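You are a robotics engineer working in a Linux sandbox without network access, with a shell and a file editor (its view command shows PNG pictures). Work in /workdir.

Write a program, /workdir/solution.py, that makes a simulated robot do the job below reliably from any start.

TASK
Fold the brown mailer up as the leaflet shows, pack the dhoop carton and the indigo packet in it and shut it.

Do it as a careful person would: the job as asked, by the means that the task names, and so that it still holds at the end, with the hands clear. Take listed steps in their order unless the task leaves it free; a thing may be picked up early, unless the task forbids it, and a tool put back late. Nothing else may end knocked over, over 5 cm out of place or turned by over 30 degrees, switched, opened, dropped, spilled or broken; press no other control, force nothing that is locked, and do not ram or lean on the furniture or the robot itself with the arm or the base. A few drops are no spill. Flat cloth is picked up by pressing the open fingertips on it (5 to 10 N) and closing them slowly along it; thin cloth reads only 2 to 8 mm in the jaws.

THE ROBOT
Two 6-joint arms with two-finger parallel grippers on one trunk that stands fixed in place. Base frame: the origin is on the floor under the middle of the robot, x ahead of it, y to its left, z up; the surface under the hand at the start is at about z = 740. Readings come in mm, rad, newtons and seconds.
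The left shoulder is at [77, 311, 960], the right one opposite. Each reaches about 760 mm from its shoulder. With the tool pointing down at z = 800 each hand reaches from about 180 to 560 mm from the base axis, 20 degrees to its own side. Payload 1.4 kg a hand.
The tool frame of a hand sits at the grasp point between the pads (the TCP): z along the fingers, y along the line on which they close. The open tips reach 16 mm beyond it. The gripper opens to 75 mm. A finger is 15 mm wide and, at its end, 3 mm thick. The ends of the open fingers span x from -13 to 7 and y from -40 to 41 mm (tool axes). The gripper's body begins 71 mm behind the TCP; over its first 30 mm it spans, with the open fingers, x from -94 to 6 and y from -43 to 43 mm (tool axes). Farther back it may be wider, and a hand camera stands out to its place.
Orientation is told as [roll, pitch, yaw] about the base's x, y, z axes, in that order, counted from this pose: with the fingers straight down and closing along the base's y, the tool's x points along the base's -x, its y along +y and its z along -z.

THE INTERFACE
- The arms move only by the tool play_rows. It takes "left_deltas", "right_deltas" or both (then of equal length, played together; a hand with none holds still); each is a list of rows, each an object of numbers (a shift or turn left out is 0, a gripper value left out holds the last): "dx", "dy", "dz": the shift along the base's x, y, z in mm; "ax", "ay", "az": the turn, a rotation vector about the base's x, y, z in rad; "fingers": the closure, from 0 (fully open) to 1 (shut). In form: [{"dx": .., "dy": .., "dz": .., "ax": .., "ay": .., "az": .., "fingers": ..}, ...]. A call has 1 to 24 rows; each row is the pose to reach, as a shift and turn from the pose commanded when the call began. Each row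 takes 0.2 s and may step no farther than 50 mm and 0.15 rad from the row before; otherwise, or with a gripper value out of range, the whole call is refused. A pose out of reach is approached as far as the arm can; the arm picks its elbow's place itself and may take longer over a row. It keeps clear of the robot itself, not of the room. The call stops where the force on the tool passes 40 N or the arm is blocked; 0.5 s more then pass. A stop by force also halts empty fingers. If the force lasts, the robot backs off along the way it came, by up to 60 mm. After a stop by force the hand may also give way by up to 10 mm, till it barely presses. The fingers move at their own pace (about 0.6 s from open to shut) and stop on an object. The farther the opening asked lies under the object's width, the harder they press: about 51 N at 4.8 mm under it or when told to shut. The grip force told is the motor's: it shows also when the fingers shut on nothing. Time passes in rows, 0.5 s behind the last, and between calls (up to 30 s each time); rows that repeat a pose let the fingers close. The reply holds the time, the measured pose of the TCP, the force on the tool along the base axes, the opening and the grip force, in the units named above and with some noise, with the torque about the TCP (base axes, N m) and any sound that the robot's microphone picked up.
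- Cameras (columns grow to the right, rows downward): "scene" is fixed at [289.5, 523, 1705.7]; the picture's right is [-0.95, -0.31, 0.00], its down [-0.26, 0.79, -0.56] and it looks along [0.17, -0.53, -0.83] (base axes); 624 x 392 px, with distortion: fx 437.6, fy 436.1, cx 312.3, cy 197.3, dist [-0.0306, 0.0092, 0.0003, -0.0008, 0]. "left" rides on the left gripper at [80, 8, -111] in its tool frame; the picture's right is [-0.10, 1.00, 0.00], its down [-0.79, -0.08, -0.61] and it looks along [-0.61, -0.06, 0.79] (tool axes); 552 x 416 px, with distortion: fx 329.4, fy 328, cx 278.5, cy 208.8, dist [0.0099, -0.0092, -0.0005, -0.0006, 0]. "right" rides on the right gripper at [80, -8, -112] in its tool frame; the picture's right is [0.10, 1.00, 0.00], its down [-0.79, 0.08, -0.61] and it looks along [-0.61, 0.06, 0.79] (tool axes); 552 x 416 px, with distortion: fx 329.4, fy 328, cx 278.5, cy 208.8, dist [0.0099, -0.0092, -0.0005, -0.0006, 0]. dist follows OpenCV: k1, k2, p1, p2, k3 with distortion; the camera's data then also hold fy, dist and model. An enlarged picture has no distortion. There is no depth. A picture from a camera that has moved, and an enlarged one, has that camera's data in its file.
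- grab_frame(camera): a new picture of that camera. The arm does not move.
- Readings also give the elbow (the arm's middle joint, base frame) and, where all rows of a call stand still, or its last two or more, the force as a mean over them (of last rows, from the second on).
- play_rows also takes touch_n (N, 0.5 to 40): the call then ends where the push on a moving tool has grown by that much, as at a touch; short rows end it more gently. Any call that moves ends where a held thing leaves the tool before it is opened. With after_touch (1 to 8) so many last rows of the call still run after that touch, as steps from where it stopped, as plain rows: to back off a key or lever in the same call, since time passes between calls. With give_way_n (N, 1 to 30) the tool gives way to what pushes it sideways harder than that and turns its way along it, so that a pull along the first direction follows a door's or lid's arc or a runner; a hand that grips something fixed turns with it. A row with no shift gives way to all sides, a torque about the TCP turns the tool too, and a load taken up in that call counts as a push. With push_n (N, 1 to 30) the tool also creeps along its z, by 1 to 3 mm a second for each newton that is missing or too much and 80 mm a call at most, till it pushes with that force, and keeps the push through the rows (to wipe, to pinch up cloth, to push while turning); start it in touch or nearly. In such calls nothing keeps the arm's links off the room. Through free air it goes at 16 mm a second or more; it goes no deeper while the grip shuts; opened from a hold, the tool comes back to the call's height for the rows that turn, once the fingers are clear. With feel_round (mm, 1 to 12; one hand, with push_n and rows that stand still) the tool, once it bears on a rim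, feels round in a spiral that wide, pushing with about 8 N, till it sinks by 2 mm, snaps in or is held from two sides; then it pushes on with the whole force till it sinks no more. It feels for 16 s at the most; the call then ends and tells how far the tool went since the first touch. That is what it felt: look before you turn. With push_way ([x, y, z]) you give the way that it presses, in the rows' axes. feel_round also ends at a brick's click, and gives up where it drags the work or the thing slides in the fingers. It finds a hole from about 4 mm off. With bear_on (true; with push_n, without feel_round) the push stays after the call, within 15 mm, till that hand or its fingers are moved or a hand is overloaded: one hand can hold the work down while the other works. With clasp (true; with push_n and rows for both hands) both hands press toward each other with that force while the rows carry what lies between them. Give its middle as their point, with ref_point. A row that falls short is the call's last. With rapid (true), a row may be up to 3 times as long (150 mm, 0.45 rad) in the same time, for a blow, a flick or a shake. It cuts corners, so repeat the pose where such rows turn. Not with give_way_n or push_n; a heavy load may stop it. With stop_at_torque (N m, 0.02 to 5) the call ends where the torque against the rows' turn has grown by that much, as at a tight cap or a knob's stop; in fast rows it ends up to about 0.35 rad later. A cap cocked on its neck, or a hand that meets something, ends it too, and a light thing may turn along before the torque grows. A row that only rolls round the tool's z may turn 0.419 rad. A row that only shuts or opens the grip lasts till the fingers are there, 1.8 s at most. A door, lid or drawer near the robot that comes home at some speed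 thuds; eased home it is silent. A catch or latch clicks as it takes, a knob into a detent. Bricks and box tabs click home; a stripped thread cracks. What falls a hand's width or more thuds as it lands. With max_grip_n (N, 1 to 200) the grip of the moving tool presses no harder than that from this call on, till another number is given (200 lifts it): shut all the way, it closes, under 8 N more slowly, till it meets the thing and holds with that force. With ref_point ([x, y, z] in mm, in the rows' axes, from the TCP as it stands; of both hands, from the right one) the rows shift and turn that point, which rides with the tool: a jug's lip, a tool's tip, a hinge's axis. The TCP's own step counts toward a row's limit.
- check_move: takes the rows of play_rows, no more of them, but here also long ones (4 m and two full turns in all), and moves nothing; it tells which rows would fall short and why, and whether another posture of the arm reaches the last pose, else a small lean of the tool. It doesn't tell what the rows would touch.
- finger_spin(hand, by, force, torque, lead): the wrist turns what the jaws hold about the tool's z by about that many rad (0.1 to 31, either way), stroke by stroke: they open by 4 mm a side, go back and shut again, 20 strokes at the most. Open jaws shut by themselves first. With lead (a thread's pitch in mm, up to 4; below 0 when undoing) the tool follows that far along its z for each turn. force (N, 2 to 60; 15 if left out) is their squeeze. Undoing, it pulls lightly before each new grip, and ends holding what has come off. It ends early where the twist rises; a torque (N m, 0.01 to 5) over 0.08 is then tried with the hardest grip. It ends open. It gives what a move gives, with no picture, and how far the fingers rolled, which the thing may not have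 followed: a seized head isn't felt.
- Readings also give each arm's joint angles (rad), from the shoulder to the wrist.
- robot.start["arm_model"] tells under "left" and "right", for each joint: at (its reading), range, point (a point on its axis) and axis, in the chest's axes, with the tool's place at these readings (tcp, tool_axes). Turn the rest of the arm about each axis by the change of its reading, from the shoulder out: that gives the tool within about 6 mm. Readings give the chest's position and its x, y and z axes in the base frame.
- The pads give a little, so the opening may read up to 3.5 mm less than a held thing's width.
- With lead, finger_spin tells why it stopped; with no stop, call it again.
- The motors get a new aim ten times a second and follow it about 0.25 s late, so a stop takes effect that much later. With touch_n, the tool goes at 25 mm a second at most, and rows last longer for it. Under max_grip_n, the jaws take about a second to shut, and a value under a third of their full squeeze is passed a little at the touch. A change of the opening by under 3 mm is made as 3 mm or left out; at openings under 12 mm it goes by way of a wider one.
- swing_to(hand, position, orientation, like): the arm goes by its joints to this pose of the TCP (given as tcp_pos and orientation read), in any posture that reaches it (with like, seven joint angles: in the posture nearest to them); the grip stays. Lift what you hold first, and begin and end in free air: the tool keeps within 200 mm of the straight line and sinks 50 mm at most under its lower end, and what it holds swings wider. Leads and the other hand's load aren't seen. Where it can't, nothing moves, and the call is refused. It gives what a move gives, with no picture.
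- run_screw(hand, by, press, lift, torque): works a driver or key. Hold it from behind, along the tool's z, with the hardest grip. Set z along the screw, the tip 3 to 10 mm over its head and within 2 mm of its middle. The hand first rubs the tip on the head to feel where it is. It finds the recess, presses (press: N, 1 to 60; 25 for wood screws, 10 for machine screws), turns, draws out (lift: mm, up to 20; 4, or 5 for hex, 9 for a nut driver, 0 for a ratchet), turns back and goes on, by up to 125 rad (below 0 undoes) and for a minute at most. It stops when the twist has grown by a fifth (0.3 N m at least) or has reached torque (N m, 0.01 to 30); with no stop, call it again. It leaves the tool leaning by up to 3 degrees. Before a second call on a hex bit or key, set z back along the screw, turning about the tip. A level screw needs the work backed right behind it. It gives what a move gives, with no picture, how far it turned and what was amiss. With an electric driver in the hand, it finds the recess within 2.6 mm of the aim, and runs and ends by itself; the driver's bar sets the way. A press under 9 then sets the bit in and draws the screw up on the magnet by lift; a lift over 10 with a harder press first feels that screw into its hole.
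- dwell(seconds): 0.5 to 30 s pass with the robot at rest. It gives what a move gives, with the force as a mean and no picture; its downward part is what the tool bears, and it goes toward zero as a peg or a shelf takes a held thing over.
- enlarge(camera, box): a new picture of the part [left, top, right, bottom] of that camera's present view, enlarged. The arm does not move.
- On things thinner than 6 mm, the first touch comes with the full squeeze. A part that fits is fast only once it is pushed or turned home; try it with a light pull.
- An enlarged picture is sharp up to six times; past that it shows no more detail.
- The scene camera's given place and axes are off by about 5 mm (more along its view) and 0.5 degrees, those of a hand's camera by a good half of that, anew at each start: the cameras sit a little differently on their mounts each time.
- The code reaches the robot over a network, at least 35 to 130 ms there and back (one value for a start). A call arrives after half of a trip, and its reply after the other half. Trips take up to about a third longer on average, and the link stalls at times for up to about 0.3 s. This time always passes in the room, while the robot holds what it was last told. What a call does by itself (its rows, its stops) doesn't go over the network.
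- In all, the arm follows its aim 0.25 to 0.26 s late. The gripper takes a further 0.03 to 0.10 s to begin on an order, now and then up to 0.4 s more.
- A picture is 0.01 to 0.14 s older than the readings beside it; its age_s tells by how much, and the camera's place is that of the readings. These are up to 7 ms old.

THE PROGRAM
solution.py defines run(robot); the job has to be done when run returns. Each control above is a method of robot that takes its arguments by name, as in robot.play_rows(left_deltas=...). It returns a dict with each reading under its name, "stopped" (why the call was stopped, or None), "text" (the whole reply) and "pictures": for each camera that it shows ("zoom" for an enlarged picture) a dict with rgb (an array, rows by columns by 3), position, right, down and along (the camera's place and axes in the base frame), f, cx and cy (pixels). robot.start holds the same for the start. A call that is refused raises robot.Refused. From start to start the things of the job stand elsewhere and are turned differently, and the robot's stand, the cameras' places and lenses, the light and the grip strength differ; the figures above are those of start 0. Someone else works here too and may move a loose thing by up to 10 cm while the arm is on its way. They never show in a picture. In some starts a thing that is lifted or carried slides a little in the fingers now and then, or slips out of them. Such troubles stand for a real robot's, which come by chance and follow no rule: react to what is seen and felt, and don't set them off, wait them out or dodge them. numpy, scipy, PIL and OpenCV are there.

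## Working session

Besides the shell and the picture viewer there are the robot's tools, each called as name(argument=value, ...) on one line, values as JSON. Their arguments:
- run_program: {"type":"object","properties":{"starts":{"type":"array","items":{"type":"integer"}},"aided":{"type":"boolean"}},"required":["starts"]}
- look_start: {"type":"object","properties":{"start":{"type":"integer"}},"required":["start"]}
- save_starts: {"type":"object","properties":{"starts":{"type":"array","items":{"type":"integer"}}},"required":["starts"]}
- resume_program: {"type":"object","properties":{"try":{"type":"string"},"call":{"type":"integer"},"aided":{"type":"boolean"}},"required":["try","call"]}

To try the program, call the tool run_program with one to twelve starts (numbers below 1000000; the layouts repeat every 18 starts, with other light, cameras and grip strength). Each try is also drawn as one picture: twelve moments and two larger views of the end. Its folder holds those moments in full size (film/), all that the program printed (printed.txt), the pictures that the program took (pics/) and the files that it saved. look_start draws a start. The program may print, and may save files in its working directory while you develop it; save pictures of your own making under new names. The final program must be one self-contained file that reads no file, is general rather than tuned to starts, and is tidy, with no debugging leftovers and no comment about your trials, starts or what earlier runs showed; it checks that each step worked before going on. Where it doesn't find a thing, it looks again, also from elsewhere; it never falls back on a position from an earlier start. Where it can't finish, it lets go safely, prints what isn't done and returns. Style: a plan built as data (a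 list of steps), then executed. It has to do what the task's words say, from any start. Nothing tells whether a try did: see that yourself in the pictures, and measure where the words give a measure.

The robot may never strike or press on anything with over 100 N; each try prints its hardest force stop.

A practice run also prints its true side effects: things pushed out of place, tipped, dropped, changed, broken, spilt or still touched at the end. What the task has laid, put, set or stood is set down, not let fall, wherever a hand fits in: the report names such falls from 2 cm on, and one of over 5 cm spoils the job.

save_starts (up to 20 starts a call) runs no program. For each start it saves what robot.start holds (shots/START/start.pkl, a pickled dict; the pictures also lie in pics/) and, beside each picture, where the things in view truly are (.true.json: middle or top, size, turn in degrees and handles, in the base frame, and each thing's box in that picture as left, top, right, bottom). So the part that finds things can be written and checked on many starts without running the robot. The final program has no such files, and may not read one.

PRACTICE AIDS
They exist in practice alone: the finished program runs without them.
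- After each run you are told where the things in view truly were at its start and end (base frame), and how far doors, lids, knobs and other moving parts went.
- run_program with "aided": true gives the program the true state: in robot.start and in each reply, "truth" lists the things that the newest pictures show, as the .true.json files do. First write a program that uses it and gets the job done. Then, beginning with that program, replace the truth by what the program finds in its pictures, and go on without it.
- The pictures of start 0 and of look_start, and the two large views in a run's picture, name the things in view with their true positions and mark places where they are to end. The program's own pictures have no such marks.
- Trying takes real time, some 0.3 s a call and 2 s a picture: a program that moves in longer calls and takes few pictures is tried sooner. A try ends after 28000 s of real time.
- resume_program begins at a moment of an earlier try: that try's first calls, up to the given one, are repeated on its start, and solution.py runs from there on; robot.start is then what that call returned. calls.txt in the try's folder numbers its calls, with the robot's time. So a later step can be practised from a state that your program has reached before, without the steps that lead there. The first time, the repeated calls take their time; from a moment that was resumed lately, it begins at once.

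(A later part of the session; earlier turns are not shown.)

```bash
cd /workdir && ./rl3 395 426 | grep -vE "F \[.*w7[45]" | cut -c1-150
```

```text
 444,0,-0 y-1.2 L=14 T=53 rw=135 | 395 r [32,-62,119] F [-1,0,-2] w22.0 g1 l [38,69,131] F [0,1,0] w2.2 g51
 444,1,-0 y-1.7 L=13 T=53 rw=134 | 397 l [38,69,131] F [1,0,0] w36.3 g0
 444,2,0 y-2.2 L=12 T=53 rw=133 | 399 l [34,157,150] F [2,0,-1] w36.3 g0
 443,3,0 y-2.3 L=12 T=53 rw=133 | 401 l [81,118,137] F [-1,1,0] w55.2 g0
 442,8,-0 y-2.8 L=12 T=52 lw=148 rw=130 | 403 l [33,60,120] F [2,2,0] w22.3 g1 r [30,-58,118] F [2,-1,0] w22.0 g0
 441,7,-0 y-2.8 L=12 T=52 lw=148 rw=94 | 407 r [12,-239,230] F [-4,1,-2] w60.1 g0
 look 410 fold_wings q0.75 n280 err[2.7 1.2 -0.2] 441,6,-0 y-2.4 L=12 T=52 lw=147(-4) rw=94
== shut the lid call 410 t=730 real 84
 441,6,0 y-2.3 L=12 T=52 lw=147 rw=94 | 412 r [-13,-90,237] F [3,1,2] w0.0 g36
 441,6,0 y-2.3 L=12 T=52 lw=147 rw=94 | 414 r [-9,9,205] F [0,0,0] w0.0 g36
 446,10,-0 y3.3 L=68 T=104 lw=153 rw=94 | 416 r [-72,10,81] F [1,1,-1] w0.0 g35 l [-6,56,82] F [-1,1,1] w16.1 g2
 446,10,-0 y3.4 L=68 T=104 lw=153 rw=94 | 418 r [-77,8,171] F [-1,0,-3] w0.0 g36
 look 421 shut_lid/tuck_flap_in q0.91 n240 err[3.5 -0.3 -0.2] 446,10,-0 y3.4 L=68 T=104 lw=153 rw=94(+3)
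 446,10,-0 y3.3 L=68 T=104 lw=153 rw=94 | 423 r [49,-5,127] F [-10,-7,-2] w0.0 g39
 446,10,-0 y3.3 L=68 T=104 lw=153 rw=94 | 425 r [34,-5,86] F [-6,-4,0] w0.0 g39
```

```bash
cd /workdir && ./b && OMP_NUM_THREADS=1 python3 dev/dry2.py -v | grep -E "^---|tuck flap|wings|shut the" | cut -c1-300 | paste -sd' ' | cut -c1-1500; awk 'length>120{print FILENAME": "FNR}' src/*.py; sed -n '/^def half_shut/,/^def cleared/p; /fold the tuck/,/^]/p' src/z_plan.py; ./b spy=2 in=wings moves=1
```

```text
--- 0: 384 calls  --- 1: 378 calls  --- 2: 391 calls  --- 3: 358 calls  --- 4: 378 calls  --- 5: 371 calls  --- 6: 371 calls  --- 7: 371 calls  --- 8: 358 calls  --- 9: 391 calls  --- 10: 378 calls  --- 11: 378 calls  --- 12: 371 calls  --- 13: 371 calls  --- 14: 368 calls  --- 15: 365 calls  --- 16: 391 calls  --- 17: 371 calls 
def half_shut(left, right, stages=((-15, 0), (18, 0), (18, 60))):
    return [dict(lid=lid, flap=flap, left_wing=left, right_wing=right) for lid, flap in stages]


def cleared(item):
    Step('fold the tuck flap', fold_flap, folded('flap', 40), half_shut(0, 0)),
    Step('fold the wings', fold_wings, wings_folded, half_shut(0, 0) + half_shut(0, 80) + half_shut(80, 93)),
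    Step('shut the lid', shut_lid, folded('lid', 81), half_shut(94, 94, ((18, 60), (35, 60), (54, 60), (70, 100)))),
]
```

run_program(starts=[162,163,164,165,166,167,168,169,170,171,172,173], aided=true)

```text
start 162: the program ran to its end; ended at 697 s after 353 calls; force stops 0; side effects: none; picture: runs/142_start162/film.png
truly, at the start (base frame, mm): brown mailer middle [413.0, -31.0, 741.0], turned -110.0 degrees; dhoop carton middle [397.0, 266.0, 749.0], turned -153.0 degrees; brown mailer inside top [417.0, -32.0, 743.0], turned -110.0 degrees; indigo packet middle [637.0, -256.0, 751.0], turned -96.0 degrees; brown mailer left front ear middle [370.0, 107.0, 741.0], turned to -0.0 degrees (shut 90.0, open 0.0); brown mailer front wall middle [330.0, -1.0, 741.0], turned to 0.0 degrees (shut 90.0, open 0.0); brown mailer left outer wall middle [456.0, 87.0, 741.0], turned to -0.0 degrees (shut 90.0, open 0.0); brown mailer left wall top middle [468.0, 121.0, 741.0], turned to 0.0 degrees (shut 90.0, open 0.0); brown mailer left inner wall middle [480.0, 154.0, 741.0], turned to 0.0 degrees (shut 90.0, open 0.0); brown mailer right front ear middle [291.0, -109.0, 741.0], turned to -0.0 degrees (shut 90.0, open 0.0); brown mailer left back ear middle [535.0, 47.0, 741.0], turned to 0.0 degrees (shut 90.0, open 0.0); brown mailer back wall middle [497.0, -62.0, 741.0], turned to -0.0 degrees (shut 90.0, open 0.0); brown mailer right outer wall middle [370.0, -149.0, 741.0], turned to -0.0 degrees (shut 90.0, open 0.0); brown mailer right wall top middle [358.0, -183.0, 741.0], turned to 0.0 degrees (shut 90.0, open 0.0); brown mailer right inner wall middle [345.0, -216.0, 741.0], turned to 0.0 degrees (shut 90.0, open 0.0); brown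 mailer right back ear middle [456.0, -169.0, 741.0], turned to 0.0 degrees (shut 90.0, open 0.0)
truly, at the end (base frame, mm): brown mailer middle [401.0, -13.0, 742.0], turned -90.0 degrees; dhoop carton middle [496.0, 313.0, 749.0], turned 147.0 degrees; brown mailer inside top [405.0, -13.0, 743.0], turned -90.0 degrees; indigo packet middle [554.0, -316.0, 751.0], turned -95.0 degrees; brown mailer right front ear middle [365.0, -104.0, 775.0], turned to 86.6 degrees (shut 90.0, open 0.0); brown mailer left front ear middle [366.0, 79.0, 775.0], turned to 86.1 degrees (shut 90.0, open 0.0); brown mailer right back ear middle [438.0, -105.0, 777.0], turned to 86.2 degrees (shut 90.0, open 0.0); brown mailer right lid wing middle [511.0, -120.0, 841.0], turned to -0.4 degrees (shut 90.0, open 0.0); brown mailer front wall middle [341.0, -13.0, 773.0], turned to 82.9 degrees (shut 90.0, open 0.0); brown mailer right outer wall middle [401.0, -139.0, 741.0], turned to -0.0 degrees (shut 90.0, open 0.0); brown mailer lid middle [511.0, -13.0, 841.0], turned to -38.7 degrees (shut 90.0, open 0.0); brown mailer right inner wall middle [400.0, -205.0, 759.0], turned to 32.4 degrees (shut 90.0, open 0.0); brown mailer right wall top middle [400.0, -175.0, 742.0], turned to 1.1 degrees (shut 90.0, open 0.0); brown mailer left back ear middle [439.0, 78.0, 777.0], turned to 86.4 degrees (shut 90.0, open 0.0); brown mailer back wall middle [464.0, -13.0, 774.0], turned to 79.3 degrees (shut 90.0, open 0.0); brown mailer left outer wall middle [402.0, 113.0, 742.0], turned to 0.1 degrees (shut 90.0, open 0.0)
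truly, parts that move: brown mailer left front ear turns from 90 (shut) to 0 (open) degrees: -0 at the start, -5.9 to 144.8 on the way, 86.1 at the end; brown mailer front wall turns from 90 (shut) to 0 (open) degrees: 0 at the start, -1.2 to 138.9 on the way, 82.9 at the end; brown mailer left outer wall turns from 90 (shut) to 0 (open) degrees: -0 at the start, -5.2 to 2.5 on the way, 0.1 at the end; brown mailer left wall top turns from 90 (shut) to 0 (open) degrees: 0 at the start, 0 to 12.3 on the way, 3 at the end; brown mailer left inner wall turns from 90 (shut) to 0 (open) degrees: 0 at the start, 0 to 65.5 on the way, 33.8 at the end; brown mailer right front ear turns from 90 (shut) to 0 (open) degrees: -0 at the start, -5.9 to 145.2 on the way, 86.6 at the end; brown mailer left back ear turns from 90 (shut) to 0 (open) degrees: 0 at the start, -18 to 145.3 on the way, 86.4 at the end; brown mailer back wall turns from 90 (shut) to 0 (open) degrees: -0 at the start, -0.3 to 144.2 on the way, 79.3 at the end

start 163: the program ran to its end; ended at 731 s after 352 calls; force stops 0; side effects: none; picture: runs/142_start163/film.png
truly, at the start (base frame, mm): brown mailer middle [332.0, 98.0, 741.0], turned -103.0 degrees; dhoop carton middle [603.0, 239.0, 749.0], turned 90.0 degrees; brown mailer inside top [336.0, 97.0, 743.0], turned -103.0 degrees; indigo packet middle [561.0, -287.0, 751.0], turned -27.0 degrees; brown mailer left inner wall middle [377.0, 290.0, 741.0], turned to 0.0 degrees (shut 90.0, open 0.0); brown mailer left front ear middle [273.0, 231.0, 741.0], turned to -0.0 degrees (shut 90.0, open 0.0); brown mailer left wall top middle [369.0, 256.0, 741.0], turned to 0.0 degrees (shut 90.0, open 0.0); brown mailer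 left outer wall middle [361.0, 221.0, 741.0], turned to -0.0 degrees (shut 90.0, open 0.0); brown mailer right inner wall middle [286.0, -93.0, 741.0], turned to 0.0 degrees (shut 90.0, open 0.0); brown mailer left back ear middle [444.0, 190.0, 741.0], turned to 0.0 degrees (shut 90.0, open 0.0); yellow t-shirt middle [444.0, -760.0, 742.0], its own corners (two of the hem, then the upper outer ends) [[239.0, -911.0, 742.0], [240.0, -610.0, 743.0], [546.0, -530.0, 743.0], [546.0, -991.0, 743.0]], the middle of its top edge [625.0, -760.0, 742.0], 100% lying open
truly, at the end (base frame, mm): brown mailer middle [392.0, -1.0, 741.0], turned -90.0 degrees; dhoop carton middle [524.0, 316.0, 749.0], turned 90.0 degrees; brown mailer inside top [396.0, -1.0, 743.0], turned -90.0 degrees; indigo packet middle [561.0, -287.0, 751.0], turned -27.0 degrees; brown mailer right front ear middle [356.0, -93.0, 775.0], turned to 86.7 degrees (shut 90.0, open 0.0); brown mailer left front ear middle [357.0, 90.0, 775.0], turned to 86.3 degrees (shut 90.0, open 0.0); brown mailer right back ear middle [430.0, -93.0, 777.0], turned to 86.2 degrees (shut 90.0, open 0.0); brown mailer right lid wing middle [504.0, -108.0, 839.0], turned to -1.4 degrees (shut 90.0, open 0.0); brown mailer front wall middle [331.0, -1.0, 773.0], turned to 83.0 degrees (shut 90.0, open 0.0); brown mailer right outer wall middle [391.0, -127.0, 741.0], turned to -0.0 degrees (shut 90.0, open 0.0); brown mailer lid middle [504.0, -2.0, 839.0], turned to -40.2 degrees (shut 90.0, open 0.0); brown mailer right inner wall middle [391.0, -193.0, 760.0], turned to 32.6 degrees (shut 90.0, open 0.0); brown mailer left back ear middle [430.0, 90.0, 777.0], turned to 86.4 degrees (shut 90.0, open 0.0); brown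 mailer right wall top middle [391.0, -163.0, 742.0], turned to 1.8 degrees (shut 90.0, open 0.0); brown mailer back wall middle [455.0, -2.0, 774.0], turned to 78.6 degrees (shut 90.0, open 0.0); brown mailer left outer wall middle [392.0, 125.0, 742.0], turned to 0.2 degrees (shut 90.0, open 0.0)
truly, parts that move: brown mailer left inner wall turns from 90 (shut) to 0 (open) degrees: 0 at the start, 0 to 60.1 on the way, 33.1 at the end; brown mailer left front ear turns from 90 (shut) to 0 (open) degrees: -0 at the start, -6.7 to 145.1 on the way, 86.3 at the end; brown mailer left wall top turns from 90 (shut) to 0 (open) degrees: 0 at the start, 0 to 13.7 on the way, 2.5 at the end; brown mailer left outer wall turns from 90 (shut) to 0 (open) degrees: -0 at the start, -4.9 to 1.2 on the way, 0.2 at the end; brown mailer right inner wall turns from 90 (shut) to 0 (open) degrees: 0 at the start, 0 to 64.3 on the way, 32.6 at the end; brown mailer left back ear turns from 90 (shut) to 0 (open) degrees: 0 at the start, -15.1 to 145.2 on the way, 86.4 at the end; brown mailer back wall turns from 90 (shut) to 0 (open) degrees: -0 at the start, -0 to 143.3 on the way, 78.6 at the end; brown mailer front wall turns from 90 (shut) to 0 (open) degrees: 0 at the start, -1.2 to 139.5 on the way, 83 at the end

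start 164: the program ran to its end; ended at 987 s after 501 calls; force stops 0; side effects: none; picture: runs/142_start164/film.png
truly, at the start (base frame, mm): brown mailer middle [345.0, 46.0, 741.0], turned -83.0 degrees; dhoop carton middle [416.0, 356.0, 749.0], turned -131.0 degrees; brown mailer inside top [349.0, 46.0, 743.0], turned -83.0 degrees; indigo packet middle [522.0, -187.0, 751.0], turned -137.0 degrees; brown mailer left inner wall middle [320.0, 241.0, 741.0], turned to 0.0 degrees (shut 90.0, open 0.0); brown mailer right inner wall middle [370.0, -150.0, 741.0], turned to 0.0 degrees (shut 90.0, open 0.0); brown mailer left wall top middle [324.0, 206.0, 741.0], turned to 0.0 degrees (shut 90.0, open 0.0); brown mailer right wall top middle [365.0, -115.0, 741.0], turned to 0.0 degrees (shut 90.0, open 0.0); brown mailer left outer wall middle [329.0, 171.0, 741.0], turned to -0.0 degrees (shut 90.0, open 0.0)
truly, at the end (base frame, mm): brown mailer middle [401.0, 0.0, 741.0], turned -97.0 degrees; dhoop carton middle [509.0, 343.0, 749.0], turned -131.0 degrees; brown mailer inside top [405.0, -1.0, 743.0], turned -97.0 degrees; indigo packet middle [564.0, -240.0, 751.0], turned -137.0 degrees; brown mailer right front ear middle [355.0, -87.0, 775.0], turned to 86.7 degrees (shut 90.0, open 0.0); brown mailer right back ear middle [427.0, -96.0, 777.0], turned to 86.2 degrees (shut 90.0, open 0.0); brown mailer right lid wing middle [499.0, -119.0, 840.0], turned to -1.4 degrees (shut 90.0, open 0.0); brown mailer left front ear middle [377.0, 95.0, 775.0], turned to 85.7 degrees (shut 90.0, open 0.0); brown mailer front wall middle [341.0, 7.0, 773.0], turned to 83.0 degrees (shut 90.0, open 0.0); brown mailer right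 outer wall middle [386.0, -125.0, 742.0], turned to 0.0 degrees (shut 90.0, open 0.0); brown mailer lid middle [511.0, -14.0, 840.0], turned to -39.3 degrees (shut 90.0, open 0.0); brown mailer right inner wall middle [378.0, -190.0, 760.0], turned to 34.8 degrees (shut 90.0, open 0.0); brown mailer right wall top middle [381.0, -161.0, 742.0], turned to 1.2 degrees (shut 90.0, open 0.0); brown mailer back wall middle [463.0, -8.0, 774.0], turned to 79.0 degrees (shut 90.0, open 0.0); brown mailer left back ear middle [449.0, 86.0, 777.0], turned to 85.7 degrees (shut 90.0, open 0.0); brown mailer left outer wall middle [416.0, 125.0, 742.0], turned to 0.0 degrees (shut 90.0, open 0.0)
truly, parts that move: brown mailer left inner wall turns from 90 (shut) to 0 (open) degrees: 0 at the start, 0 to 62.1 on the way, 33 at the end; brown mailer right inner wall turns from 90 (shut) to 0 (open) degrees: 0 at the start, 0 to 63 on the way, 34.8 at the end; brown mailer left wall top turns from 90 (shut) to 0 (open) degrees: 0 at the start, -0.1 to 13 on the way, 1.1 at the end; brown mailer right wall top turns from 90 (shut) to 0 (open) degrees: 0 at the start, 0 to 12.5 on the way, 1.2 at the end; brown mailer left outer wall turns from 90 (shut) to 0 (open) degrees: -0 at the start, -4.9 to 1.8 on the way, 0 at the end; brown mailer left back ear turns from 90 (shut) to 0 (open) degrees: 0 at the start, -16.7 to 144.5 on the way, 85.7 at the end; brown mailer left front ear turns from 90 (shut) to 0 (open) degrees: -0 at the start, -6.3 to 144.4 on the way, 85.7 at the end; brown mailer back wall turns from 90 (shut) to 0 (open) degrees: -0 at the start, -0 to 143.8 on the way, 79 at the end

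start 165: the program ran to its end; ended at 644 s after 319 calls; force stops 0; side effects: none; picture: runs/142_start165/film.png
truly, at the start (base frame, mm): brown mailer middle [452.0, 93.0, 741.0], turned -66.0 degrees; dhoop carton middle [499.0, 363.0, 749.0], turned -39.0 degrees; brown mailer inside top [455.0, 94.0, 743.0], turned -66.0 degrees; indigo packet middle [536.0, -344.0, 751.0], turned -102.0 degrees; brown mailer left inner wall middle [371.0, 273.0, 741.0], turned to 0.0 degrees (shut 90.0, open 0.0); brown mailer left wall top middle [386.0, 241.0, 741.0], turned to 0.0 degrees (shut 90.0, open 0.0); brown mailer left outer wall middle [400.0, 208.0, 741.0], turned to -0.0 degrees (shut 90.0, open 0.0); brown mailer left front ear middle [325.0, 162.0, 741.0], turned to -0.0 degrees (shut 90.0, open 0.0); brown mailer left back ear middle [485.0, 234.0, 741.0], turned to 0.0 degrees (shut 90.0, open 0.0)
truly, at the end (base frame, mm): brown mailer middle [401.0, 1.0, 741.0], turned -98.0 degrees; dhoop carton middle [499.0, 363.0, 749.0], turned -39.0 degrees; brown mailer inside top [405.0, 0.0, 743.0], turned -98.0 degrees; indigo packet middle [536.0, -344.0, 751.0], turned -102.0 degrees; brown mailer right front ear middle [353.0, -85.0, 776.0], turned to 86.6 degrees (shut 90.0, open 0.0); brown mailer right back ear middle [427.0, -95.0, 777.0], turned to 86.1 degrees (shut 90.0, open 0.0); brown mailer left front ear middle [378.0, 96.0, 776.0], turned to 86.4 degrees (shut 90.0, open 0.0); brown mailer right lid wing middle [499.0, -119.0, 840.0], turned to -0.5 degrees (shut 90.0, open 0.0); brown mailer front wall middle [341.0, 9.0, 773.0], turned to 82.0 degrees (shut 90.0, open 0.0); brown mailer right outer wall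 middle [384.0, -124.0, 741.0], turned to -0.0 degrees (shut 90.0, open 0.0); brown mailer right inner wall middle [375.0, -189.0, 760.0], turned to 33.2 degrees (shut 90.0, open 0.0); brown mailer lid middle [513.0, -14.0, 840.0], turned to -38.7 degrees (shut 90.0, open 0.0); brown mailer right wall top middle [379.0, -160.0, 742.0], turned to 2.3 degrees (shut 90.0, open 0.0); brown mailer back wall middle [464.0, -8.0, 773.0], turned to 78.1 degrees (shut 90.0, open 0.0); brown mailer left back ear middle [452.0, 86.0, 777.0], turned to 86.2 degrees (shut 90.0, open 0.0); brown mailer left outer wall middle [418.0, 126.0, 742.0], turned to 0.2 degrees (shut 90.0, open 0.0)
truly, parts that move: brown mailer left inner wall turns from 90 (shut) to 0 (open) degrees: 0 at the start, 0 to 62.9 on the way, 34.8 at the end; brown mailer left wall top turns from 90 (shut) to 0 (open) degrees: 0 at the start, 0 to 14 on the way, 1.2 at the end; brown mailer left outer wall turns from 90 (shut) to 0 (open) degrees: -0 at the start, -5.7 to 1.1 on the way, 0.2 at the end; brown mailer left front ear turns from 90 (shut) to 0 (open) degrees: -0 at the start, -5.9 to 145.2 on the way, 86.4 at the end; brown mailer left back ear turns from 90 (shut) to 0 (open) degrees: 0 at the start, -13.2 to 145 on the way, 86.2 at the end; brown mailer front wall turns from 90 (shut) to 0 (open) degrees: 0 at the start, -1.4 to 138.9 on the way, 82 at the end; brown mailer back wall turns from 90 (shut) to 0 (open) degrees: -0 at the start, -0.1 to 142.5 on the way, 78.1 at the end; brown mailer right front ear turns from 90 (shut) to 0 (open) degrees: -0 at the start, -5.9 to 145.2 on the way, 86.6 at the end

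start 166: the program ran to its end; ended at 778 s after 381 calls; force stops 0; side effects: none; picture: runs/142_start166/film.png
truly, at the start (base frame, mm): brown mailer middle [353.0, 71.0, 741.0], turned -109.0 degrees; dhoop carton middle [475.0, 373.0, 749.0], turned -53.0 degrees; brown mailer inside top [357.0, 70.0, 743.0], turned -109.0 degrees; indigo packet middle [353.0, -294.0, 751.0], turned -130.0 degrees; brown mailer right front ear middle [233.0, -9.0, 741.0], turned to -0.0 degrees (shut 90.0, open 0.0); brown mailer right outer wall middle [312.0, -48.0, 741.0], turned to -0.0 degrees (shut 90.0, open 0.0); brown mailer right wall top middle [301.0, -82.0, 741.0], turned to 0.0 degrees (shut 90.0, open 0.0); brown mailer right inner wall middle [289.0, -115.0, 741.0], turned to 0.0 degrees (shut 90.0, open 0.0); brown mailer right back ear middle [399.0, -66.0, 741.0], turned to 0.0 degrees (shut 90.0, open 0.0); brown mailer front wall middle [269.0, 100.0, 741.0], turned to 0.0 degrees (shut 90.0, open 0.0); brown mailer back wall middle [437.0, 42.0, 741.0], turned to -0.0 degrees (shut 90.0, open 0.0); brown mailer right lid wing middle [486.0, -86.0, 741.0], turned to 0.0 degrees (shut 90.0, open 0.0); brown mailer left front ear middle [307.0, 208.0, 741.0], turned to -0.0 degrees (shut 90.0, open 0.0); brown mailer lid middle [520.0, 14.0, 741.0], turned to -0.0 degrees (shut 90.0, open 0.0); brown mailer left outer wall middle [394.0, 190.0, 741.0], turned to -0.0 degrees (shut 90.0, open 0.0); brown mailer left back ear middle [473.0, 152.0, 741.0], turned to 0.0 degrees (shut 90.0, open 0.0)
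truly, at the end (base frame, mm): brown mailer middle [406.0, 1.0, 741.0], turned -92.0 degrees; dhoop carton middle [475.0, 373.0, 749.0], turned -53.0 degrees; brown mailer inside top [410.0, 1.0, 743.0], turned -92.0 degrees; indigo packet middle [408.0, -343.0, 751.0], turned -129.0 degrees; brown mailer right front ear middle [368.0, -89.0, 775.0], turned to 86.4 degrees (shut 90.0, open 0.0); brown mailer left front ear middle [375.0, 94.0, 775.0], turned to 86.3 degrees (shut 90.0, open 0.0); brown mailer right back ear middle [441.0, -92.0, 777.0], turned to 86.6 degrees (shut 90.0, open 0.0); brown mailer right lid wing middle [513.0, -109.0, 840.0], turned to -0.9 degrees (shut 90.0, open 0.0); brown mailer front wall middle [346.0, 3.0, 773.0], turned to 83.0 degrees (shut 90.0, open 0.0); brown mailer right outer wall middle [402.0, -125.0, 741.0], turned to -0.0 degrees (shut 90.0, open 0.0); brown mailer lid middle [517.0, -3.0, 841.0], turned to -39.3 degrees (shut 90.0, open 0.0); brown mailer right inner wall middle [399.0, -191.0, 759.0], turned to 32.6 degrees (shut 90.0, open 0.0); brown mailer right wall top middle [400.0, -161.0, 742.0], turned to 1.1 degrees (shut 90.0, open 0.0); brown mailer left back ear middle [448.0, 91.0, 777.0], turned to 85.9 degrees (shut 90.0, open 0.0); brown mailer back wall middle [469.0, -1.0, 774.0], turned to 79.2 degrees (shut 90.0, open 0.0); brown mailer left outer wall middle [411.0, 127.0, 742.0], turned to 0.0 degrees (shut 90.0, open 0.0)
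truly, parts that move: brown mailer right front ear turns from 90 (shut) to 0 (open) degrees: -0 at the start, -6.2 to 144.8 on the way, 86.4 at the end; brown mailer right outer wall turns from 90 (shut) to 0 (open) degrees: -0 at the start, -5.5 to 2.6 on the way, -0 at the end; brown mailer right wall top turns from 90 (shut) to 0 (open) degrees: 0 at the start, 0 to 10.6 on the way, 1.1 at the end; brown mailer right inner wall turns from 90 (shut) to 0 (open) degrees: 0 at the start, 0 to 67.8 on the way, 32.6 at the end; brown mailer right back ear turns from 90 (shut) to 0 (open) degrees: 0 at the start, -14.5 to 145.2 on the way, 86.6 at the end; brown mailer front wall turns from 90 (shut) to 0 (open) degrees: 0 at the start, -1.2 to 139 on the way, 83 at the end; brown mailer back wall turns from 90 (shut) to 0 (open) degrees: -0 at the start, -0.1 to 144 on the way, 79.2 at the end; brown mailer right lid wing turns from 90 (shut) to 0 (open) degrees: 0 at the start, -1 to 1.3 on the way, -0.9 at the end

start 167: the program ran to its end; ended at 708 s after 347 calls; force stops 0; side effects: none; picture: runs/142_start167/film.png
truly, at the start (base frame, mm): brown mailer middle [393.0, 37.0, 741.0], turned -84.0 degrees; dhoop carton middle [391.0, 367.0, 749.0], turned 173.0 degrees; brown mailer inside top [397.0, 38.0, 743.0], turned -84.0 degrees; indigo packet middle [427.0, -303.0, 751.0], turned -109.0 degrees; brown mailer right front ear middle [317.0, -86.0, 741.0], turned to -0.0 degrees (shut 90.0, open 0.0); brown mailer right outer wall middle [406.0, -88.0, 741.0], turned to -0.0 degrees (shut 90.0, open 0.0); brown mailer right wall top middle [409.0, -124.0, 741.0], turned to 0.0 degrees (shut 90.0, open 0.0); brown mailer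 front wall middle [304.0, 28.0, 741.0], turned to 0.0 degrees (shut 90.0, open 0.0); brown mailer right inner wall middle [413.0, -159.0, 741.0], turned to 0.0 degrees (shut 90.0, open 0.0); brown mailer right back ear middle [492.0, -68.0, 741.0], turned to 0.0 degrees (shut 90.0, open 0.0); brown mailer back wall middle [481.0, 46.0, 741.0], turned to -0.0 degrees (shut 90.0, open 0.0); brown mailer left front ear middle [294.0, 143.0, 741.0], turned to -0.0 degrees (shut 90.0, open 0.0); brown mailer left outer wall middle [380.0, 162.0, 741.0], turned to -0.0 degrees (shut 90.0, open 0.0); brown mailer right lid wing middle [579.0, -50.0, 741.0], turned to 0.0 degrees (shut 90.0, open 0.0); brown mailer lid middle [568.0, 55.0, 741.0], turned to -0.0 degrees (shut 90.0, open 0.0); brown mailer left back ear middle [468.0, 161.0, 741.0], turned to 0.0 degrees (shut 90.0, open 0.0)
truly, at the end (base frame, mm): brown mailer middle [406.0, -13.0, 742.0], turned -92.0 degrees; dhoop carton middle [391.0, 367.0, 749.0], turned 173.0 degrees; brown mailer inside top [410.0, -13.0, 743.0], turned -92.0 degrees; indigo packet middle [497.0, -345.0, 751.0], turned -108.0 degrees; brown mailer right front ear middle [367.0, -103.0, 776.0], turned to 86.9 degrees (shut 90.0, open 0.0); brown mailer right back ear middle [441.0, -106.0, 777.0], turned to 86.2 degrees (shut 90.0, open 0.0); brown mailer left front ear middle [374.0, 80.0, 776.0], turned to 86.1 degrees (shut 90.0, open 0.0); brown mailer right lid wing middle [515.0, -123.0, 839.0], turned to -1.0 degrees (shut 90.0, open 0.0); brown mailer front wall middle [345.0, -11.0, 773.0], turned to 82.5 degrees (shut 90.0, open 0.0); brown mailer right outer wall middle [401.0, -139.0, 742.0], turned to -0.0 degrees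 (shut 90.0, open 0.0); brown mailer right inner wall middle [399.0, -204.0, 760.0], turned to 34.4 degrees (shut 90.0, open 0.0); brown mailer lid middle [518.0, -17.0, 840.0], turned to -39.6 degrees (shut 90.0, open 0.0); brown mailer right wall top middle [400.0, -175.0, 742.0], turned to 1.1 degrees (shut 90.0, open 0.0); brown mailer left back ear middle [447.0, 77.0, 777.0], turned to 86.2 degrees (shut 90.0, open 0.0); brown mailer back wall middle [469.0, -16.0, 774.0], turned to 78.4 degrees (shut 90.0, open 0.0); brown mailer left outer wall middle [410.0, 113.0, 742.0], turned to 0.0 degrees (shut 90.0, open 0.0)
truly, parts that move: brown mailer right front ear turns from 90 (shut) to 0 (open) degrees: -0 at the start, -5.6 to 145.5 on the way, 86.9 at the end; brown mailer right outer wall turns from 90 (shut) to 0 (open) degrees: -0 at the start, -4.7 to 2.5 on the way, -0 at the end; brown mailer right wall top turns from 90 (shut) to 0 (open) degrees: 0 at the start, -0.1 to 12.2 on the way, 1.1 at the end; brown mailer front wall turns from 90 (shut) to 0 (open) degrees: 0 at the start, -1.3 to 138.7 on the way, 82.5 at the end; brown mailer right inner wall turns from 90 (shut) to 0 (open) degrees: 0 at the start, 0 to 62.6 on the way, 34.4 at the end; brown mailer right back ear turns from 90 (shut) to 0 (open) degrees: 0 at the start, -12.2 to 144.4 on the way, 86.2 at the end; brown mailer back wall turns from 90 (shut) to 0 (open) degrees: -0 at the start, -0.1 to 142.8 on the way, 78.4 at the end; brown mailer left front ear turns from 90 (shut) to 0 (open) degrees: -0 at the start, -5.6 to 144.8 on the way, 86.1 at the end

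start 168: the program ran to its end; ended at 650 s after 326 calls; force stops 0; side effects: none; picture: runs/142_start168/film.png
truly, at the start (base frame, mm): brown mailer middle [378.0, -69.0, 741.0], turned -117.0 degrees; dhoop carton middle [303.0, 172.0, 749.0], turned 167.0 degrees; brown mailer inside top [381.0, -71.0, 743.0], turned -117.0 degrees; indigo packet middle [615.0, -457.0, 751.0], turned -168.0 degrees; brown mailer front wall middle [298.0, -29.0, 741.0], turned to 0.0 degrees (shut 90.0, open 0.0); brown mailer left front ear middle [351.0, 73.0, 741.0], turned to -0.0 degrees (shut 90.0, open 0.0); brown mailer left outer wall middle [434.0, 44.0, 741.0], turned to -0.0 degrees (shut 90.0, open 0.0); brown mailer right front ear middle [248.0, -133.0, 741.0], turned to -0.0 degrees (shut 90.0, open 0.0); brown mailer left wall top middle [450.0, 76.0, 741.0], turned to 0.0 degrees (shut 90.0, open 0.0); brown mailer left inner wall middle [466.0, 107.0, 741.0], turned to 0.0 degrees (shut 90.0, open 0.0); brown mailer right outer wall middle [322.0, -182.0, 741.0], turned to -0.0 degrees (shut 90.0, open 0.0); brown mailer back wall middle [458.0, -109.0, 741.0], turned to -0.0 degrees (shut 90.0, open 0.0); brown mailer left back ear middle [508.0, -5.0, 741.0], turned to 0.0 degrees (shut 90.0, open 0.0); brown mailer right wall top middle [306.0, -214.0, 741.0], turned to 0.0 degrees (shut 90.0, open 0.0); brown mailer right back ear middle [405.0, -211.0, 741.0], turned to 0.0 degrees (shut 90.0, open 0.0); brown mailer right inner wall middle [290.0, -245.0, 741.0], turned to 0.0 degrees (shut 90.0, open 0.0)
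truly, at the end (base frame, mm): brown mailer middle [392.0, -35.0, 742.0], turned -88.0 degrees; dhoop carton middle [496.0, 280.0, 749.0], turned 167.0 degrees; brown mailer inside top [396.0, -35.0, 743.0], turned -88.0 degrees; indigo packet middle [615.0, -457.0, 751.0], turned -168.0 degrees; brown mailer right front ear middle [360.0, -127.0, 775.0], turned to 86.6 degrees (shut 90.0, open 0.0); brown mailer left front ear middle [354.0, 56.0, 775.0], turned to 86.4 degrees (shut 90.0, open 0.0); brown mailer right back ear middle [433.0, -125.0, 777.0], turned to 86.1 degrees (shut 90.0, open 0.0); brown mailer right lid wing middle [507.0, -137.0, 840.0], turned to -1.4 degrees (shut 90.0, open 0.0); brown mailer front wall middle [332.0, -37.0, 773.0], turned to 83.1 degrees (shut 90.0, open 0.0); brown mailer right outer wall middle [396.0, -161.0, 742.0], turned to -0.0 degrees (shut 90.0, open 0.0); brown mailer lid middle [503.0, -31.0, 840.0], turned to -39.5 degrees (shut 90.0, open 0.0); brown mailer right inner wall middle [398.0, -226.0, 760.0], turned to 33.6 degrees (shut 90.0, open 0.0); brown mailer left back ear middle [427.0, 58.0, 777.0], turned to 86.3 degrees (shut 90.0, open 0.0); brown mailer right wall top middle [397.0, -196.0, 742.0], turned to 2.1 degrees (shut 90.0, open 0.0); brown mailer back wall middle [455.0, -33.0, 774.0], turned to 78.8 degrees (shut 90.0, open 0.0); brown mailer left outer wall middle [388.0, 91.0, 742.0], turned to 0.3 degrees (shut 90.0, open 0.0)
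truly, parts that move: brown mailer front wall turns from 90 (shut) to 0 (open) degrees: 0 at the start, -1 to 139.1 on the way, 83.1 at the end; brown mailer left front ear turns from 90 (shut) to 0 (open) degrees: -0 at the start, -6.2 to 145.1 on the way, 86.4 at the end; brown mailer left outer wall turns from 90 (shut) to 0 (open) degrees: -0 at the start, -5.1 to 2.5 on the way, 0.3 at the end; brown mailer right front ear turns from 90 (shut) to 0 (open) degrees: -0 at the start, -6.2 to 145.1 on the way, 86.6 at the end; brown mailer left wall top turns from 90 (shut) to 0 (open) degrees: 0 at the start, 0 to 10.2 on the way, 2.2 at the end; brown mailer left inner wall turns from 90 (shut) to 0 (open) degrees: 0 at the start, 0 to 66.5 on the way, 33.3 at the end; brown mailer right outer wall turns from 90 (shut) to 0 (open) degrees: -0 at the start, -5.2 to 2.1 on the way, -0 at the end; brown mailer back wall turns from 90 (shut) to 0 (open) degrees: -0 at the start, -0 to 143.5 on the way, 78.8 at the end

start 169: the program ran to its end; ended at 1052 s after 517 calls; force stops 0; side effects: none; picture: runs/142_start169/film.png
truly, at the start (base frame, mm): brown mailer middle [373.0, -28.0, 741.0], turned -92.0 degrees; dhoop carton middle [501.0, 294.0, 749.0], turned 176.0 degrees; brown mailer inside top [377.0, -28.0, 743.0], turned -92.0 degrees; indigo packet middle [449.0, -332.0, 751.0], turned 78.0 degrees; brown mailer left front ear middle [289.0, 90.0, 741.0], turned to -0.0 degrees (shut 90.0, open 0.0); brown mailer left outer wall middle [377.0, 98.0, 741.0], turned to -0.0 degrees (shut 90.0, open 0.0); brown mailer left wall top middle [378.0, 134.0, 741.0], turned to 0.0 degrees (shut 90.0, open 0.0); brown mailer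 left inner wall middle [379.0, 169.0, 741.0], turned to 0.0 degrees (shut 90.0, open 0.0); brown mailer front wall middle [284.0, -25.0, 741.0], turned to 0.0 degrees (shut 90.0, open 0.0); brown mailer left back ear middle [464.0, 84.0, 741.0], turned to 0.0 degrees (shut 90.0, open 0.0); brown mailer back wall middle [462.0, -31.0, 741.0], turned to -0.0 degrees (shut 90.0, open 0.0); brown mailer left lid wing middle [553.0, 72.0, 741.0], turned to 0.0 degrees (shut 90.0, open 0.0); brown mailer right front ear middle [281.0, -140.0, 741.0], turned to -0.0 degrees (shut 90.0, open 0.0); brown mailer right outer wall middle [369.0, -154.0, 741.0], turned to -0.0 degrees (shut 90.0, open 0.0); brown mailer lid middle [549.0, -34.0, 741.0], turned to -0.0 degrees (shut 90.0, open 0.0); brown mailer right back ear middle [457.0, -146.0, 741.0], turned to 0.0 degrees (shut 90.0, open 0.0)
truly, at the end (base frame, mm): brown mailer middle [403.0, -5.0, 741.0], turned -95.0 degrees; dhoop carton middle [501.0, 294.0, 749.0], turned 176.0 degrees; brown mailer inside top [407.0, -5.0, 743.0], turned -95.0 degrees; indigo packet middle [513.0, -335.0, 751.0], turned 76.0 degrees; brown mailer left front ear middle [376.0, 90.0, 775.0], turned to 85.9 degrees (shut 90.0, open 0.0); brown mailer front wall middle [343.0, 0.0, 773.0], turned to 83.2 degrees (shut 90.0, open 0.0); brown mailer left back ear middle [449.0, 83.0, 777.0], turned to 86.1 degrees (shut 90.0, open 0.0); brown mailer left outer wall middle [414.0, 121.0, 742.0], turned to 0.1 degrees (shut 90.0, open 0.0); brown mailer left inner wall middle [419.0, 185.0, 761.0], turned to 35.9 degrees (shut 90.0, open 0.0); brown mailer left wall top middle [417.0, 157.0, 742.0], turned to 1.0 degrees (shut 90.0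, open 0.0); brown mailer left lid wing middle [523.0, 92.0, 840.0], turned to -1.3 degrees (shut 90.0, open 0.0); brown mailer right lid wing middle [506.0, -120.0, 840.0], turned to -1.2 degrees (shut 90.0, open 0.0); brown mailer back wall middle [466.0, -10.0, 774.0], turned to 78.9 degrees (shut 90.0, open 0.0); brown mailer lid middle [514.0, -14.0, 840.0], turned to -39.0 degrees (shut 90.0, open 0.0); brown mailer right front ear middle [360.0, -93.0, 775.0], turned to 86.9 degrees (shut 90.0, open 0.0); brown mailer right back ear middle [433.0, -99.0, 777.0], turned to 86.4 degrees (shut 90.0, open 0.0)
truly, parts that move: brown mailer left front ear turns from 90 (shut) to 0 (open) degrees: -0 at the start, -6.5 to 144.6 on the way, 85.9 at the end; brown mailer left outer wall turns from 90 (shut) to 0 (open) degrees: -0 at the start, -5 to 2.5 on the way, 0.1 at the end; brown mailer left wall top turns from 90 (shut) to 0 (open) degrees: 0 at the start, -0.2 to 13.2 on the way, 1 at the end; brown mailer left inner wall turns from 90 (shut) to 0 (open) degrees: 0 at the start, 0 to 65.3 on the way, 35.9 at the end; brown mailer front wall turns from 90 (shut) to 0 (open) degrees: 0 at the start, -2 to 139.2 on the way, 83.2 at the end; brown mailer left back ear turns from 90 (shut) to 0 (open) degrees: 0 at the start, -15.6 to 145 on the way, 86.1 at the end; brown mailer back wall turns from 90 (shut) to 0 (open) degrees: -0 at the start, -0.1 to 143.5 on the way, 78.9 at the end; brown mailer left lid wing turns from 90 (shut) to 0 (open) degrees: 0 at the start, -3 to 0.2 on the way, -1.3 at the end

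start 170: the program ran to its end; ended at 639 s after 310 calls; force stops 0; side effects: none; picture: runs/142_start170/film.png
truly, at the start (base frame, mm): brown mailer middle [393.0, 162.0, 741.0], turned -66.0 degrees; dhoop carton middle [454.0, 437.0, 749.0], turned -128.0 degrees; brown mailer inside top [396.0, 163.0, 743.0], turned -66.0 degrees; indigo packet middle [619.0, -247.0, 751.0], turned -129.0 degrees; brown mailer right front ear middle [360.0, 21.0, 741.0], turned to -0.0 degrees (shut 90.0, open 0.0); brown mailer front wall middle [312.0, 125.0, 741.0], turned to 0.0 degrees (shut 90.0, open 0.0); brown mailer right outer wall middle [444.0, 47.0, 741.0], turned to -0.0 degrees (shut 90.0, open 0.0); brown mailer right wall top middle [459.0, 14.0, 741.0], turned to 0.0 degrees (shut 90.0, open 0.0); brown mailer right inner wall middle [473.0, -18.0, 741.0], turned to 0.0 degrees (shut 90.0, open 0.0); brown mailer left front ear middle [265.0, 231.0, 741.0], turned to -0.0 degrees (shut 90.0, open 0.0); brown mailer left inner wall middle [312.0, 342.0, 741.0], turned to 0.0 degrees (shut 90.0, open 0.0); brown mailer right back ear middle [520.0, 93.0, 741.0], turned to 0.0 degrees (shut 90.0, open 0.0); brown mailer left wall top middle [326.0, 309.0, 741.0], turned to 0.0 degrees (shut 90.0, open 0.0); brown mailer back wall middle [474.0, 198.0, 741.0], turned to -0.0 degrees (shut 90.0, open 0.0); brown mailer left outer wall middle [341.0, 277.0, 741.0], turned to -0.0 degrees (shut 90.0, open 0.0); brown mailer left back ear middle [425.0, 303.0, 741.0], turned to 0.0 degrees (shut 90.0, open 0.0)
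truly, at the end (base frame, mm): brown mailer middle [399.0, 2.0, 742.0], turned -91.0 degrees; dhoop carton middle [454.0, 437.0, 749.0], turned -128.0 degrees; brown mailer inside top [403.0, 2.0, 743.0], turned -91.0 degrees; indigo packet middle [619.0, -247.0, 751.0], turned -129.0 degrees; brown mailer right front ear middle [361.0, -88.0, 776.0], turned to 86.7 degrees (shut 90.0, open 0.0); brown mailer left front ear middle [365.0, 94.0, 776.0], turned to 86.2 degrees (shut 90.0, open 0.0); brown mailer right back ear middle [435.0, -90.0, 777.0], turned to 86.4 degrees (shut 90.0, open 0.0); brown mailer right lid wing middle [509.0, -106.0, 840.0], turned to -0.6 degrees (shut 90.0, open 0.0); brown mailer front wall middle [338.0, 3.0, 773.0], turned to 82.8 degrees (shut 90.0, open 0.0); brown mailer right outer wall middle [396.0, -124.0, 742.0], turned to -0.0 degrees (shut 90.0, open 0.0); brown mailer lid middle [511.0, 0.0, 840.0], turned to -39.1 degrees (shut 90.0, open 0.0); brown mailer right inner wall middle [395.0, -189.0, 760.0], turned to 33.0 degrees (shut 90.0, open 0.0); brown mailer right wall top middle [396.0, -160.0, 742.0], turned to 1.9 degrees (shut 90.0, open 0.0); brown mailer left back ear middle [439.0, 93.0, 777.0], turned to 86.1 degrees (shut 90.0, open 0.0); brown mailer back wall middle [462.0, 1.0, 774.0], turned to 78.4 degrees (shut 90.0, open 0.0); brown mailer left outer wall middle [401.0, 128.0, 742.0], turned to 0.1 degrees (shut 90.0, open 0.0)
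truly, parts that move: brown mailer right front ear turns from 90 (shut) to 0 (open) degrees: -0 at the start, -6.1 to 145.3 on the way, 86.7 at the end; brown mailer front wall turns from 90 (shut) to 0 (open) degrees: 0 at the start, -1.3 to 139 on the way, 82.8 at the end; brown mailer right outer wall turns from 90 (shut) to 0 (open) degrees: -0 at the start, -5.6 to 2.3 on the way, -0 at the end; brown mailer right wall top turns from 90 (shut) to 0 (open) degrees: 0 at the start, 0 to 10.3 on the way, 1.9 at the end; brown mailer right inner wall turns from 90 (shut) to 0 (open) degrees: 0 at the start, 0 to 68.4 on the way, 33 at the end; brown mailer left front ear turns from 90 (shut) to 0 (open) degrees: -0 at the start, -6.1 to 144.8 on the way, 86.2 at the end; brown mailer left inner wall turns from 90 (shut) to 0 (open) degrees: 0 at the start, 0 to 61.1 on the way, 33.7 at the end; brown mailer right back ear turns from 90 (shut) to 0 (open) degrees: 0 at the start, -11.9 to 144.7 on the way, 86.4 at the end

start 171: the program ran to its end; ended at 1129 s after 588 calls; force stops 0; side effects: none; picture: runs/142_start171/film.png
truly, at the start (base frame, mm): brown mailer middle [350.0, 30.0, 741.0], turned -109.0 degrees; dhoop carton middle [233.0, 365.0, 749.0], turned 153.0 degrees; brown mailer inside top [354.0, 29.0, 743.0], turned -109.0 degrees; indigo packet middle [222.0, -254.0, 751.0], turned 40.0 degrees; brown mailer right outer wall middle [308.0, -89.0, 741.0], turned to -0.0 degrees (shut 90.0, open 0.0); brown mailer right wall top middle [297.0, -123.0, 741.0], turned to 0.0 degrees (shut 90.0, open 0.0); brown mailer right inner wall middle [285.0, -156.0, 741.0], turned to 0.0 degrees (shut 90.0, open 0.0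); brown mailer right back ear middle [395.0, -107.0, 741.0], turned to 0.0 degrees (shut 90.0, open 0.0); brown mailer right front ear middle [229.0, -50.0, 741.0], turned to -0.0 degrees (shut 90.0, open 0.0); brown mailer left front ear middle [305.0, 168.0, 741.0], turned to -0.0 degrees (shut 90.0, open 0.0); brown mailer back wall middle [434.0, 1.0, 741.0], turned to -0.0 degrees (shut 90.0, open 0.0); brown mailer right lid wing middle [482.0, -128.0, 741.0], turned to 0.0 degrees (shut 90.0, open 0.0); brown mailer left outer wall middle [391.0, 149.0, 741.0], turned to -0.0 degrees (shut 90.0, open 0.0); brown mailer front wall middle [266.0, 59.0, 741.0], turned to 0.0 degrees (shut 90.0, open 0.0); brown mailer left wall top middle [403.0, 183.0, 741.0], turned to 0.0 degrees (shut 90.0, open 0.0); brown mailer left inner wall middle [415.0, 216.0, 741.0], turned to 0.0 degrees (shut 90.0, open 0.0)
truly, at the end (base frame, mm): brown mailer middle [406.0, 8.0, 742.0], turned -94.0 degrees; dhoop carton middle [364.0, 391.0, 749.0], turned -178.0 degrees; brown mailer inside top [410.0, 8.0, 743.0], turned -94.0 degrees; indigo packet middle [365.0, -373.0, 751.0], turned 40.0 degrees; brown mailer right front ear middle [365.0, -81.0, 775.0], turned to 86.5 degrees (shut 90.0, open 0.0); brown mailer left front ear middle [376.0, 102.0, 775.0], turned to 86.2 degrees (shut 90.0, open 0.0); brown mailer right back ear middle [438.0, -85.0, 777.0], turned to 86.4 degrees (shut 90.0, open 0.0); brown mailer right lid wing middle [511.0, -105.0, 841.0], turned to -0.4 degrees (shut 90.0, open 0.0); brown mailer front wall middle [346.0, 12.0, 773.0], turned to 83.1 degrees (shut 90.0, open 0.0); brown mailer right outer wall middle [398.0, -117.0, 742.0],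 turned to 0.5 degrees (shut 90.0, open 0.0); brown mailer right inner wall middle [394.0, -182.0, 762.0], turned to 35.3 degrees (shut 90.0, open 0.0); brown mailer lid middle [517.0, 1.0, 841.0], turned to -38.2 degrees (shut 90.0, open 0.0); brown mailer right wall top middle [395.0, -153.0, 742.0], turned to 1.5 degrees (shut 90.0, open 0.0); brown mailer left back ear middle [450.0, 97.0, 777.0], turned to 86.0 degrees (shut 90.0, open 0.0); brown mailer back wall middle [469.0, 4.0, 774.0], turned to 78.4 degrees (shut 90.0, open 0.0); brown mailer left outer wall middle [414.0, 134.0, 742.0], turned to -0.0 degrees (shut 90.0, open 0.0)
truly, parts that move: brown mailer right outer wall turns from 90 (shut) to 0 (open) degrees: -0 at the start, -5 to 2.8 on the way, 0.5 at the end; brown mailer right wall top turns from 90 (shut) to 0 (open) degrees: 0 at the start, 0 to 10.3 on the way, 1.5 at the end; brown mailer right inner wall turns from 90 (shut) to 0 (open) degrees: 0 at the start, 0 to 67 on the way, 35.3 at the end; brown mailer right back ear turns from 90 (shut) to 0 (open) degrees: 0 at the start, -11.4 to 144.7 on the way, 86.4 at the end; brown mailer right front ear turns from 90 (shut) to 0 (open) degrees: -0 at the start, -6.2 to 145 on the way, 86.5 at the end; brown mailer left front ear turns from 90 (shut) to 0 (open) degrees: -0 at the start, -6.2 to 145.2 on the way, 86.2 at the end; brown mailer back wall turns from 90 (shut) to 0 (open) degrees: -0 at the start, -0.1 to 142.6 on the way, 78.4 at the end; brown mailer right lid wing turns from 90 (shut) to 0 (open) degrees: 0 at the start, -0.4 to 1.2 on the way, -0.4 at the end

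start 172: the program ran to its end; ended at 738 s after 365 calls; force stops 0; side effects: none; picture: runs/142_start172/film.png
truly, at the start (base frame, mm): brown mailer middle [333.0, -95.0, 741.0], turned -120.0 degrees; dhoop carton middle [526.0, 168.0, 749.0], turned -130.0 degrees; brown mailer inside top [337.0, -97.0, 743.0], turned -120.0 degrees; indigo packet middle [453.0, -432.0, 751.0], turned 76.0 degrees; brown mailer right inner wall middle [235.0, -266.0, 741.0], turned to 0.0 degrees (shut 90.0, open 0.0); brown mailer right lid wing middle [433.0, -276.0, 741.0], turned to 0.0 degrees (shut 90.0, open 0.0); brown mailer left inner wall middle [432.0, 75.0, 741.0], turned to 0.0 degrees (shut 90.0, open 0.0); brown mailer left front ear middle [315.0, 48.0, 741.0], turned to -0.0 degrees (shut 90.0, open 0.0); brown mailer right back ear middle [352.0, -239.0, 741.0], turned to 0.0 degrees (shut 90.0, open 0.0); yellow t-shirt middle [444.0, -910.0, 742.0], its own corners (two of the hem, then the upper outer ends) [[239.0, -1061.0, 742.0], [239.0, -760.0, 743.0], [546.0, -680.0, 743.0], [546.0, -1141.0, 743.0]], the middle of its top edge [624.0, -910.0, 742.0], 100% lying open; brown mailer left wall top middle [414.0, 45.0, 741.0], turned to 0.0 degrees (shut 90.0, open 0.0)
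truly, at the end (base frame, mm): brown mailer middle [400.0, -57.0, 741.0], turned -90.0 degrees; dhoop carton middle [541.0, 268.0, 749.0], turned -159.0 degrees; brown mailer inside top [404.0, -57.0, 743.0], turned -90.0 degrees; indigo packet middle [453.0, -432.0, 751.0], turned 76.0 degrees; brown mailer right front ear middle [365.0, -149.0, 776.0], turned to 86.7 degrees (shut 90.0, open 0.0); brown mailer left front ear middle [364.0, 34.0, 776.0], turned to 86.0 degrees (shut 90.0, open 0.0); brown mailer right back ear middle [438.0, -149.0, 777.0], turned to 86.3 degrees (shut 90.0, open 0.0); brown mailer right lid wing middle [512.0, -163.0, 840.0], turned to -1.4 degrees (shut 90.0, open 0.0); brown mailer front wall middle [339.0, -58.0, 773.0], turned to 82.9 degrees (shut 90.0, open 0.0); brown mailer right outer wall middle [400.0, -183.0, 742.0], turned to 0.0 degrees (shut 90.0, open 0.0); brown mailer lid middle [511.0, -57.0, 840.0], turned to -39.4 degrees (shut 90.0, open 0.0); brown mailer right inner wall middle [401.0, -249.0, 759.0], turned to 32.5 degrees (shut 90.0, open 0.0); brown mailer left back ear middle [437.0, 34.0, 777.0], turned to 86.4 degrees (shut 90.0, open 0.0); brown mailer right wall top middle [401.0, -219.0, 742.0], turned to 1.1 degrees (shut 90.0, open 0.0); brown mailer back wall middle [463.0, -57.0, 774.0], turned to 78.8 degrees (shut 90.0, open 0.0); brown mailer left outer wall middle [399.0, 69.0, 742.0], turned to 0.0 degrees (shut 90.0, open 0.0)
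truly, parts that move: brown mailer right inner wall turns from 90 (shut) to 0 (open) degrees: 0 at the start, 0 to 66.3 on the way, 32.5 at the end; brown mailer right lid wing turns from 90 (shut) to 0 (open) degrees: 0 at the start, -1.5 to 1 on the way, -1.4 at the end; brown mailer left inner wall turns from 90 (shut) to 0 (open) degrees: 0 at the start, 0 to 64.7 on the way, 33 at the end; brown mailer left front ear turns from 90 (shut) to 0 (open) degrees: -0 at the start, -5.7 to 144.7 on the way, 86 at the end; brown mailer right back ear turns from 90 (shut) to 0 (open) degrees: 0 at the start, -12.3 to 144.6 on the way, 86.3 at the end; brown mailer left wall top turns from 90 (shut) to 0 (open) degrees: 0 at the start, 0 to 11.6 on the way, 1.7 at the end; brown mailer left outer wall turns from 90 (shut) to 0 (open) degrees: -0 at the start, -4.7 to 1.7 on the way, 0 at the end; brown mailer front wall turns from 90 (shut) to 0 (open) degrees: 0 at the start, -1.2 to 138.7 on the way, 82.9 at the end

start 173: the program ran to its end; ended at 895 s after 449 calls; force stops 0; side effects: none; picture: runs/142_start173/film.png
truly, at the start (base frame, mm): brown mailer middle [275.0, -99.0, 741.0], turned -75.0 degrees; dhoop carton middle [391.0, 204.0, 749.0], turned -109.0 degrees; brown mailer inside top [278.0, -98.0, 743.0], turned -75.0 degrees; indigo packet middle [533.0, -332.0, 751.0], turned 0.0 degrees; brown mailer left back ear middle [329.0, 35.0, 741.0], turned to 0.0 degrees (shut 90.0, open 0.0); brown mailer left wall top middle [232.0, 57.0, 741.0], turned to 0.0 degrees (shut 90.0, open 0.0); brown mailer left lid wing middle [417.0, 50.0, 741.0], turned to 0.0 degrees (shut 90.0, open 0.0); brown mailer left inner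 wall middle [222.0, 91.0, 741.0], turned to 0.0 degrees (shut 90.0, open 0.0); brown mailer left outer wall middle [241.0, 22.0, 741.0], turned to -0.0 degrees (shut 90.0, open 0.0); brown mailer back wall middle [361.0, -75.0, 741.0], turned to -0.0 degrees (shut 90.0, open 0.0); brown mailer lid middle [445.0, -52.0, 741.0], turned to -0.0 degrees (shut 90.0, open 0.0); brown mailer left front ear middle [160.0, -11.0, 741.0], turned to -0.0 degrees (shut 90.0, open 0.0); brown mailer tuck flap middle [525.0, -30.0, 741.0], turned to -0.0 degrees (shut 90.0, open 0.0); brown mailer front wall middle [189.0, -123.0, 741.0], turned to 0.0 degrees (shut 90.0, open 0.0); brown mailer right back ear middle [389.0, -187.0, 741.0], turned to 0.0 degrees (shut 90.0, open 0.0); brown mailer right lid wing middle [473.0, -155.0, 741.0], turned to 0.0 degrees (shut 90.0, open 0.0)
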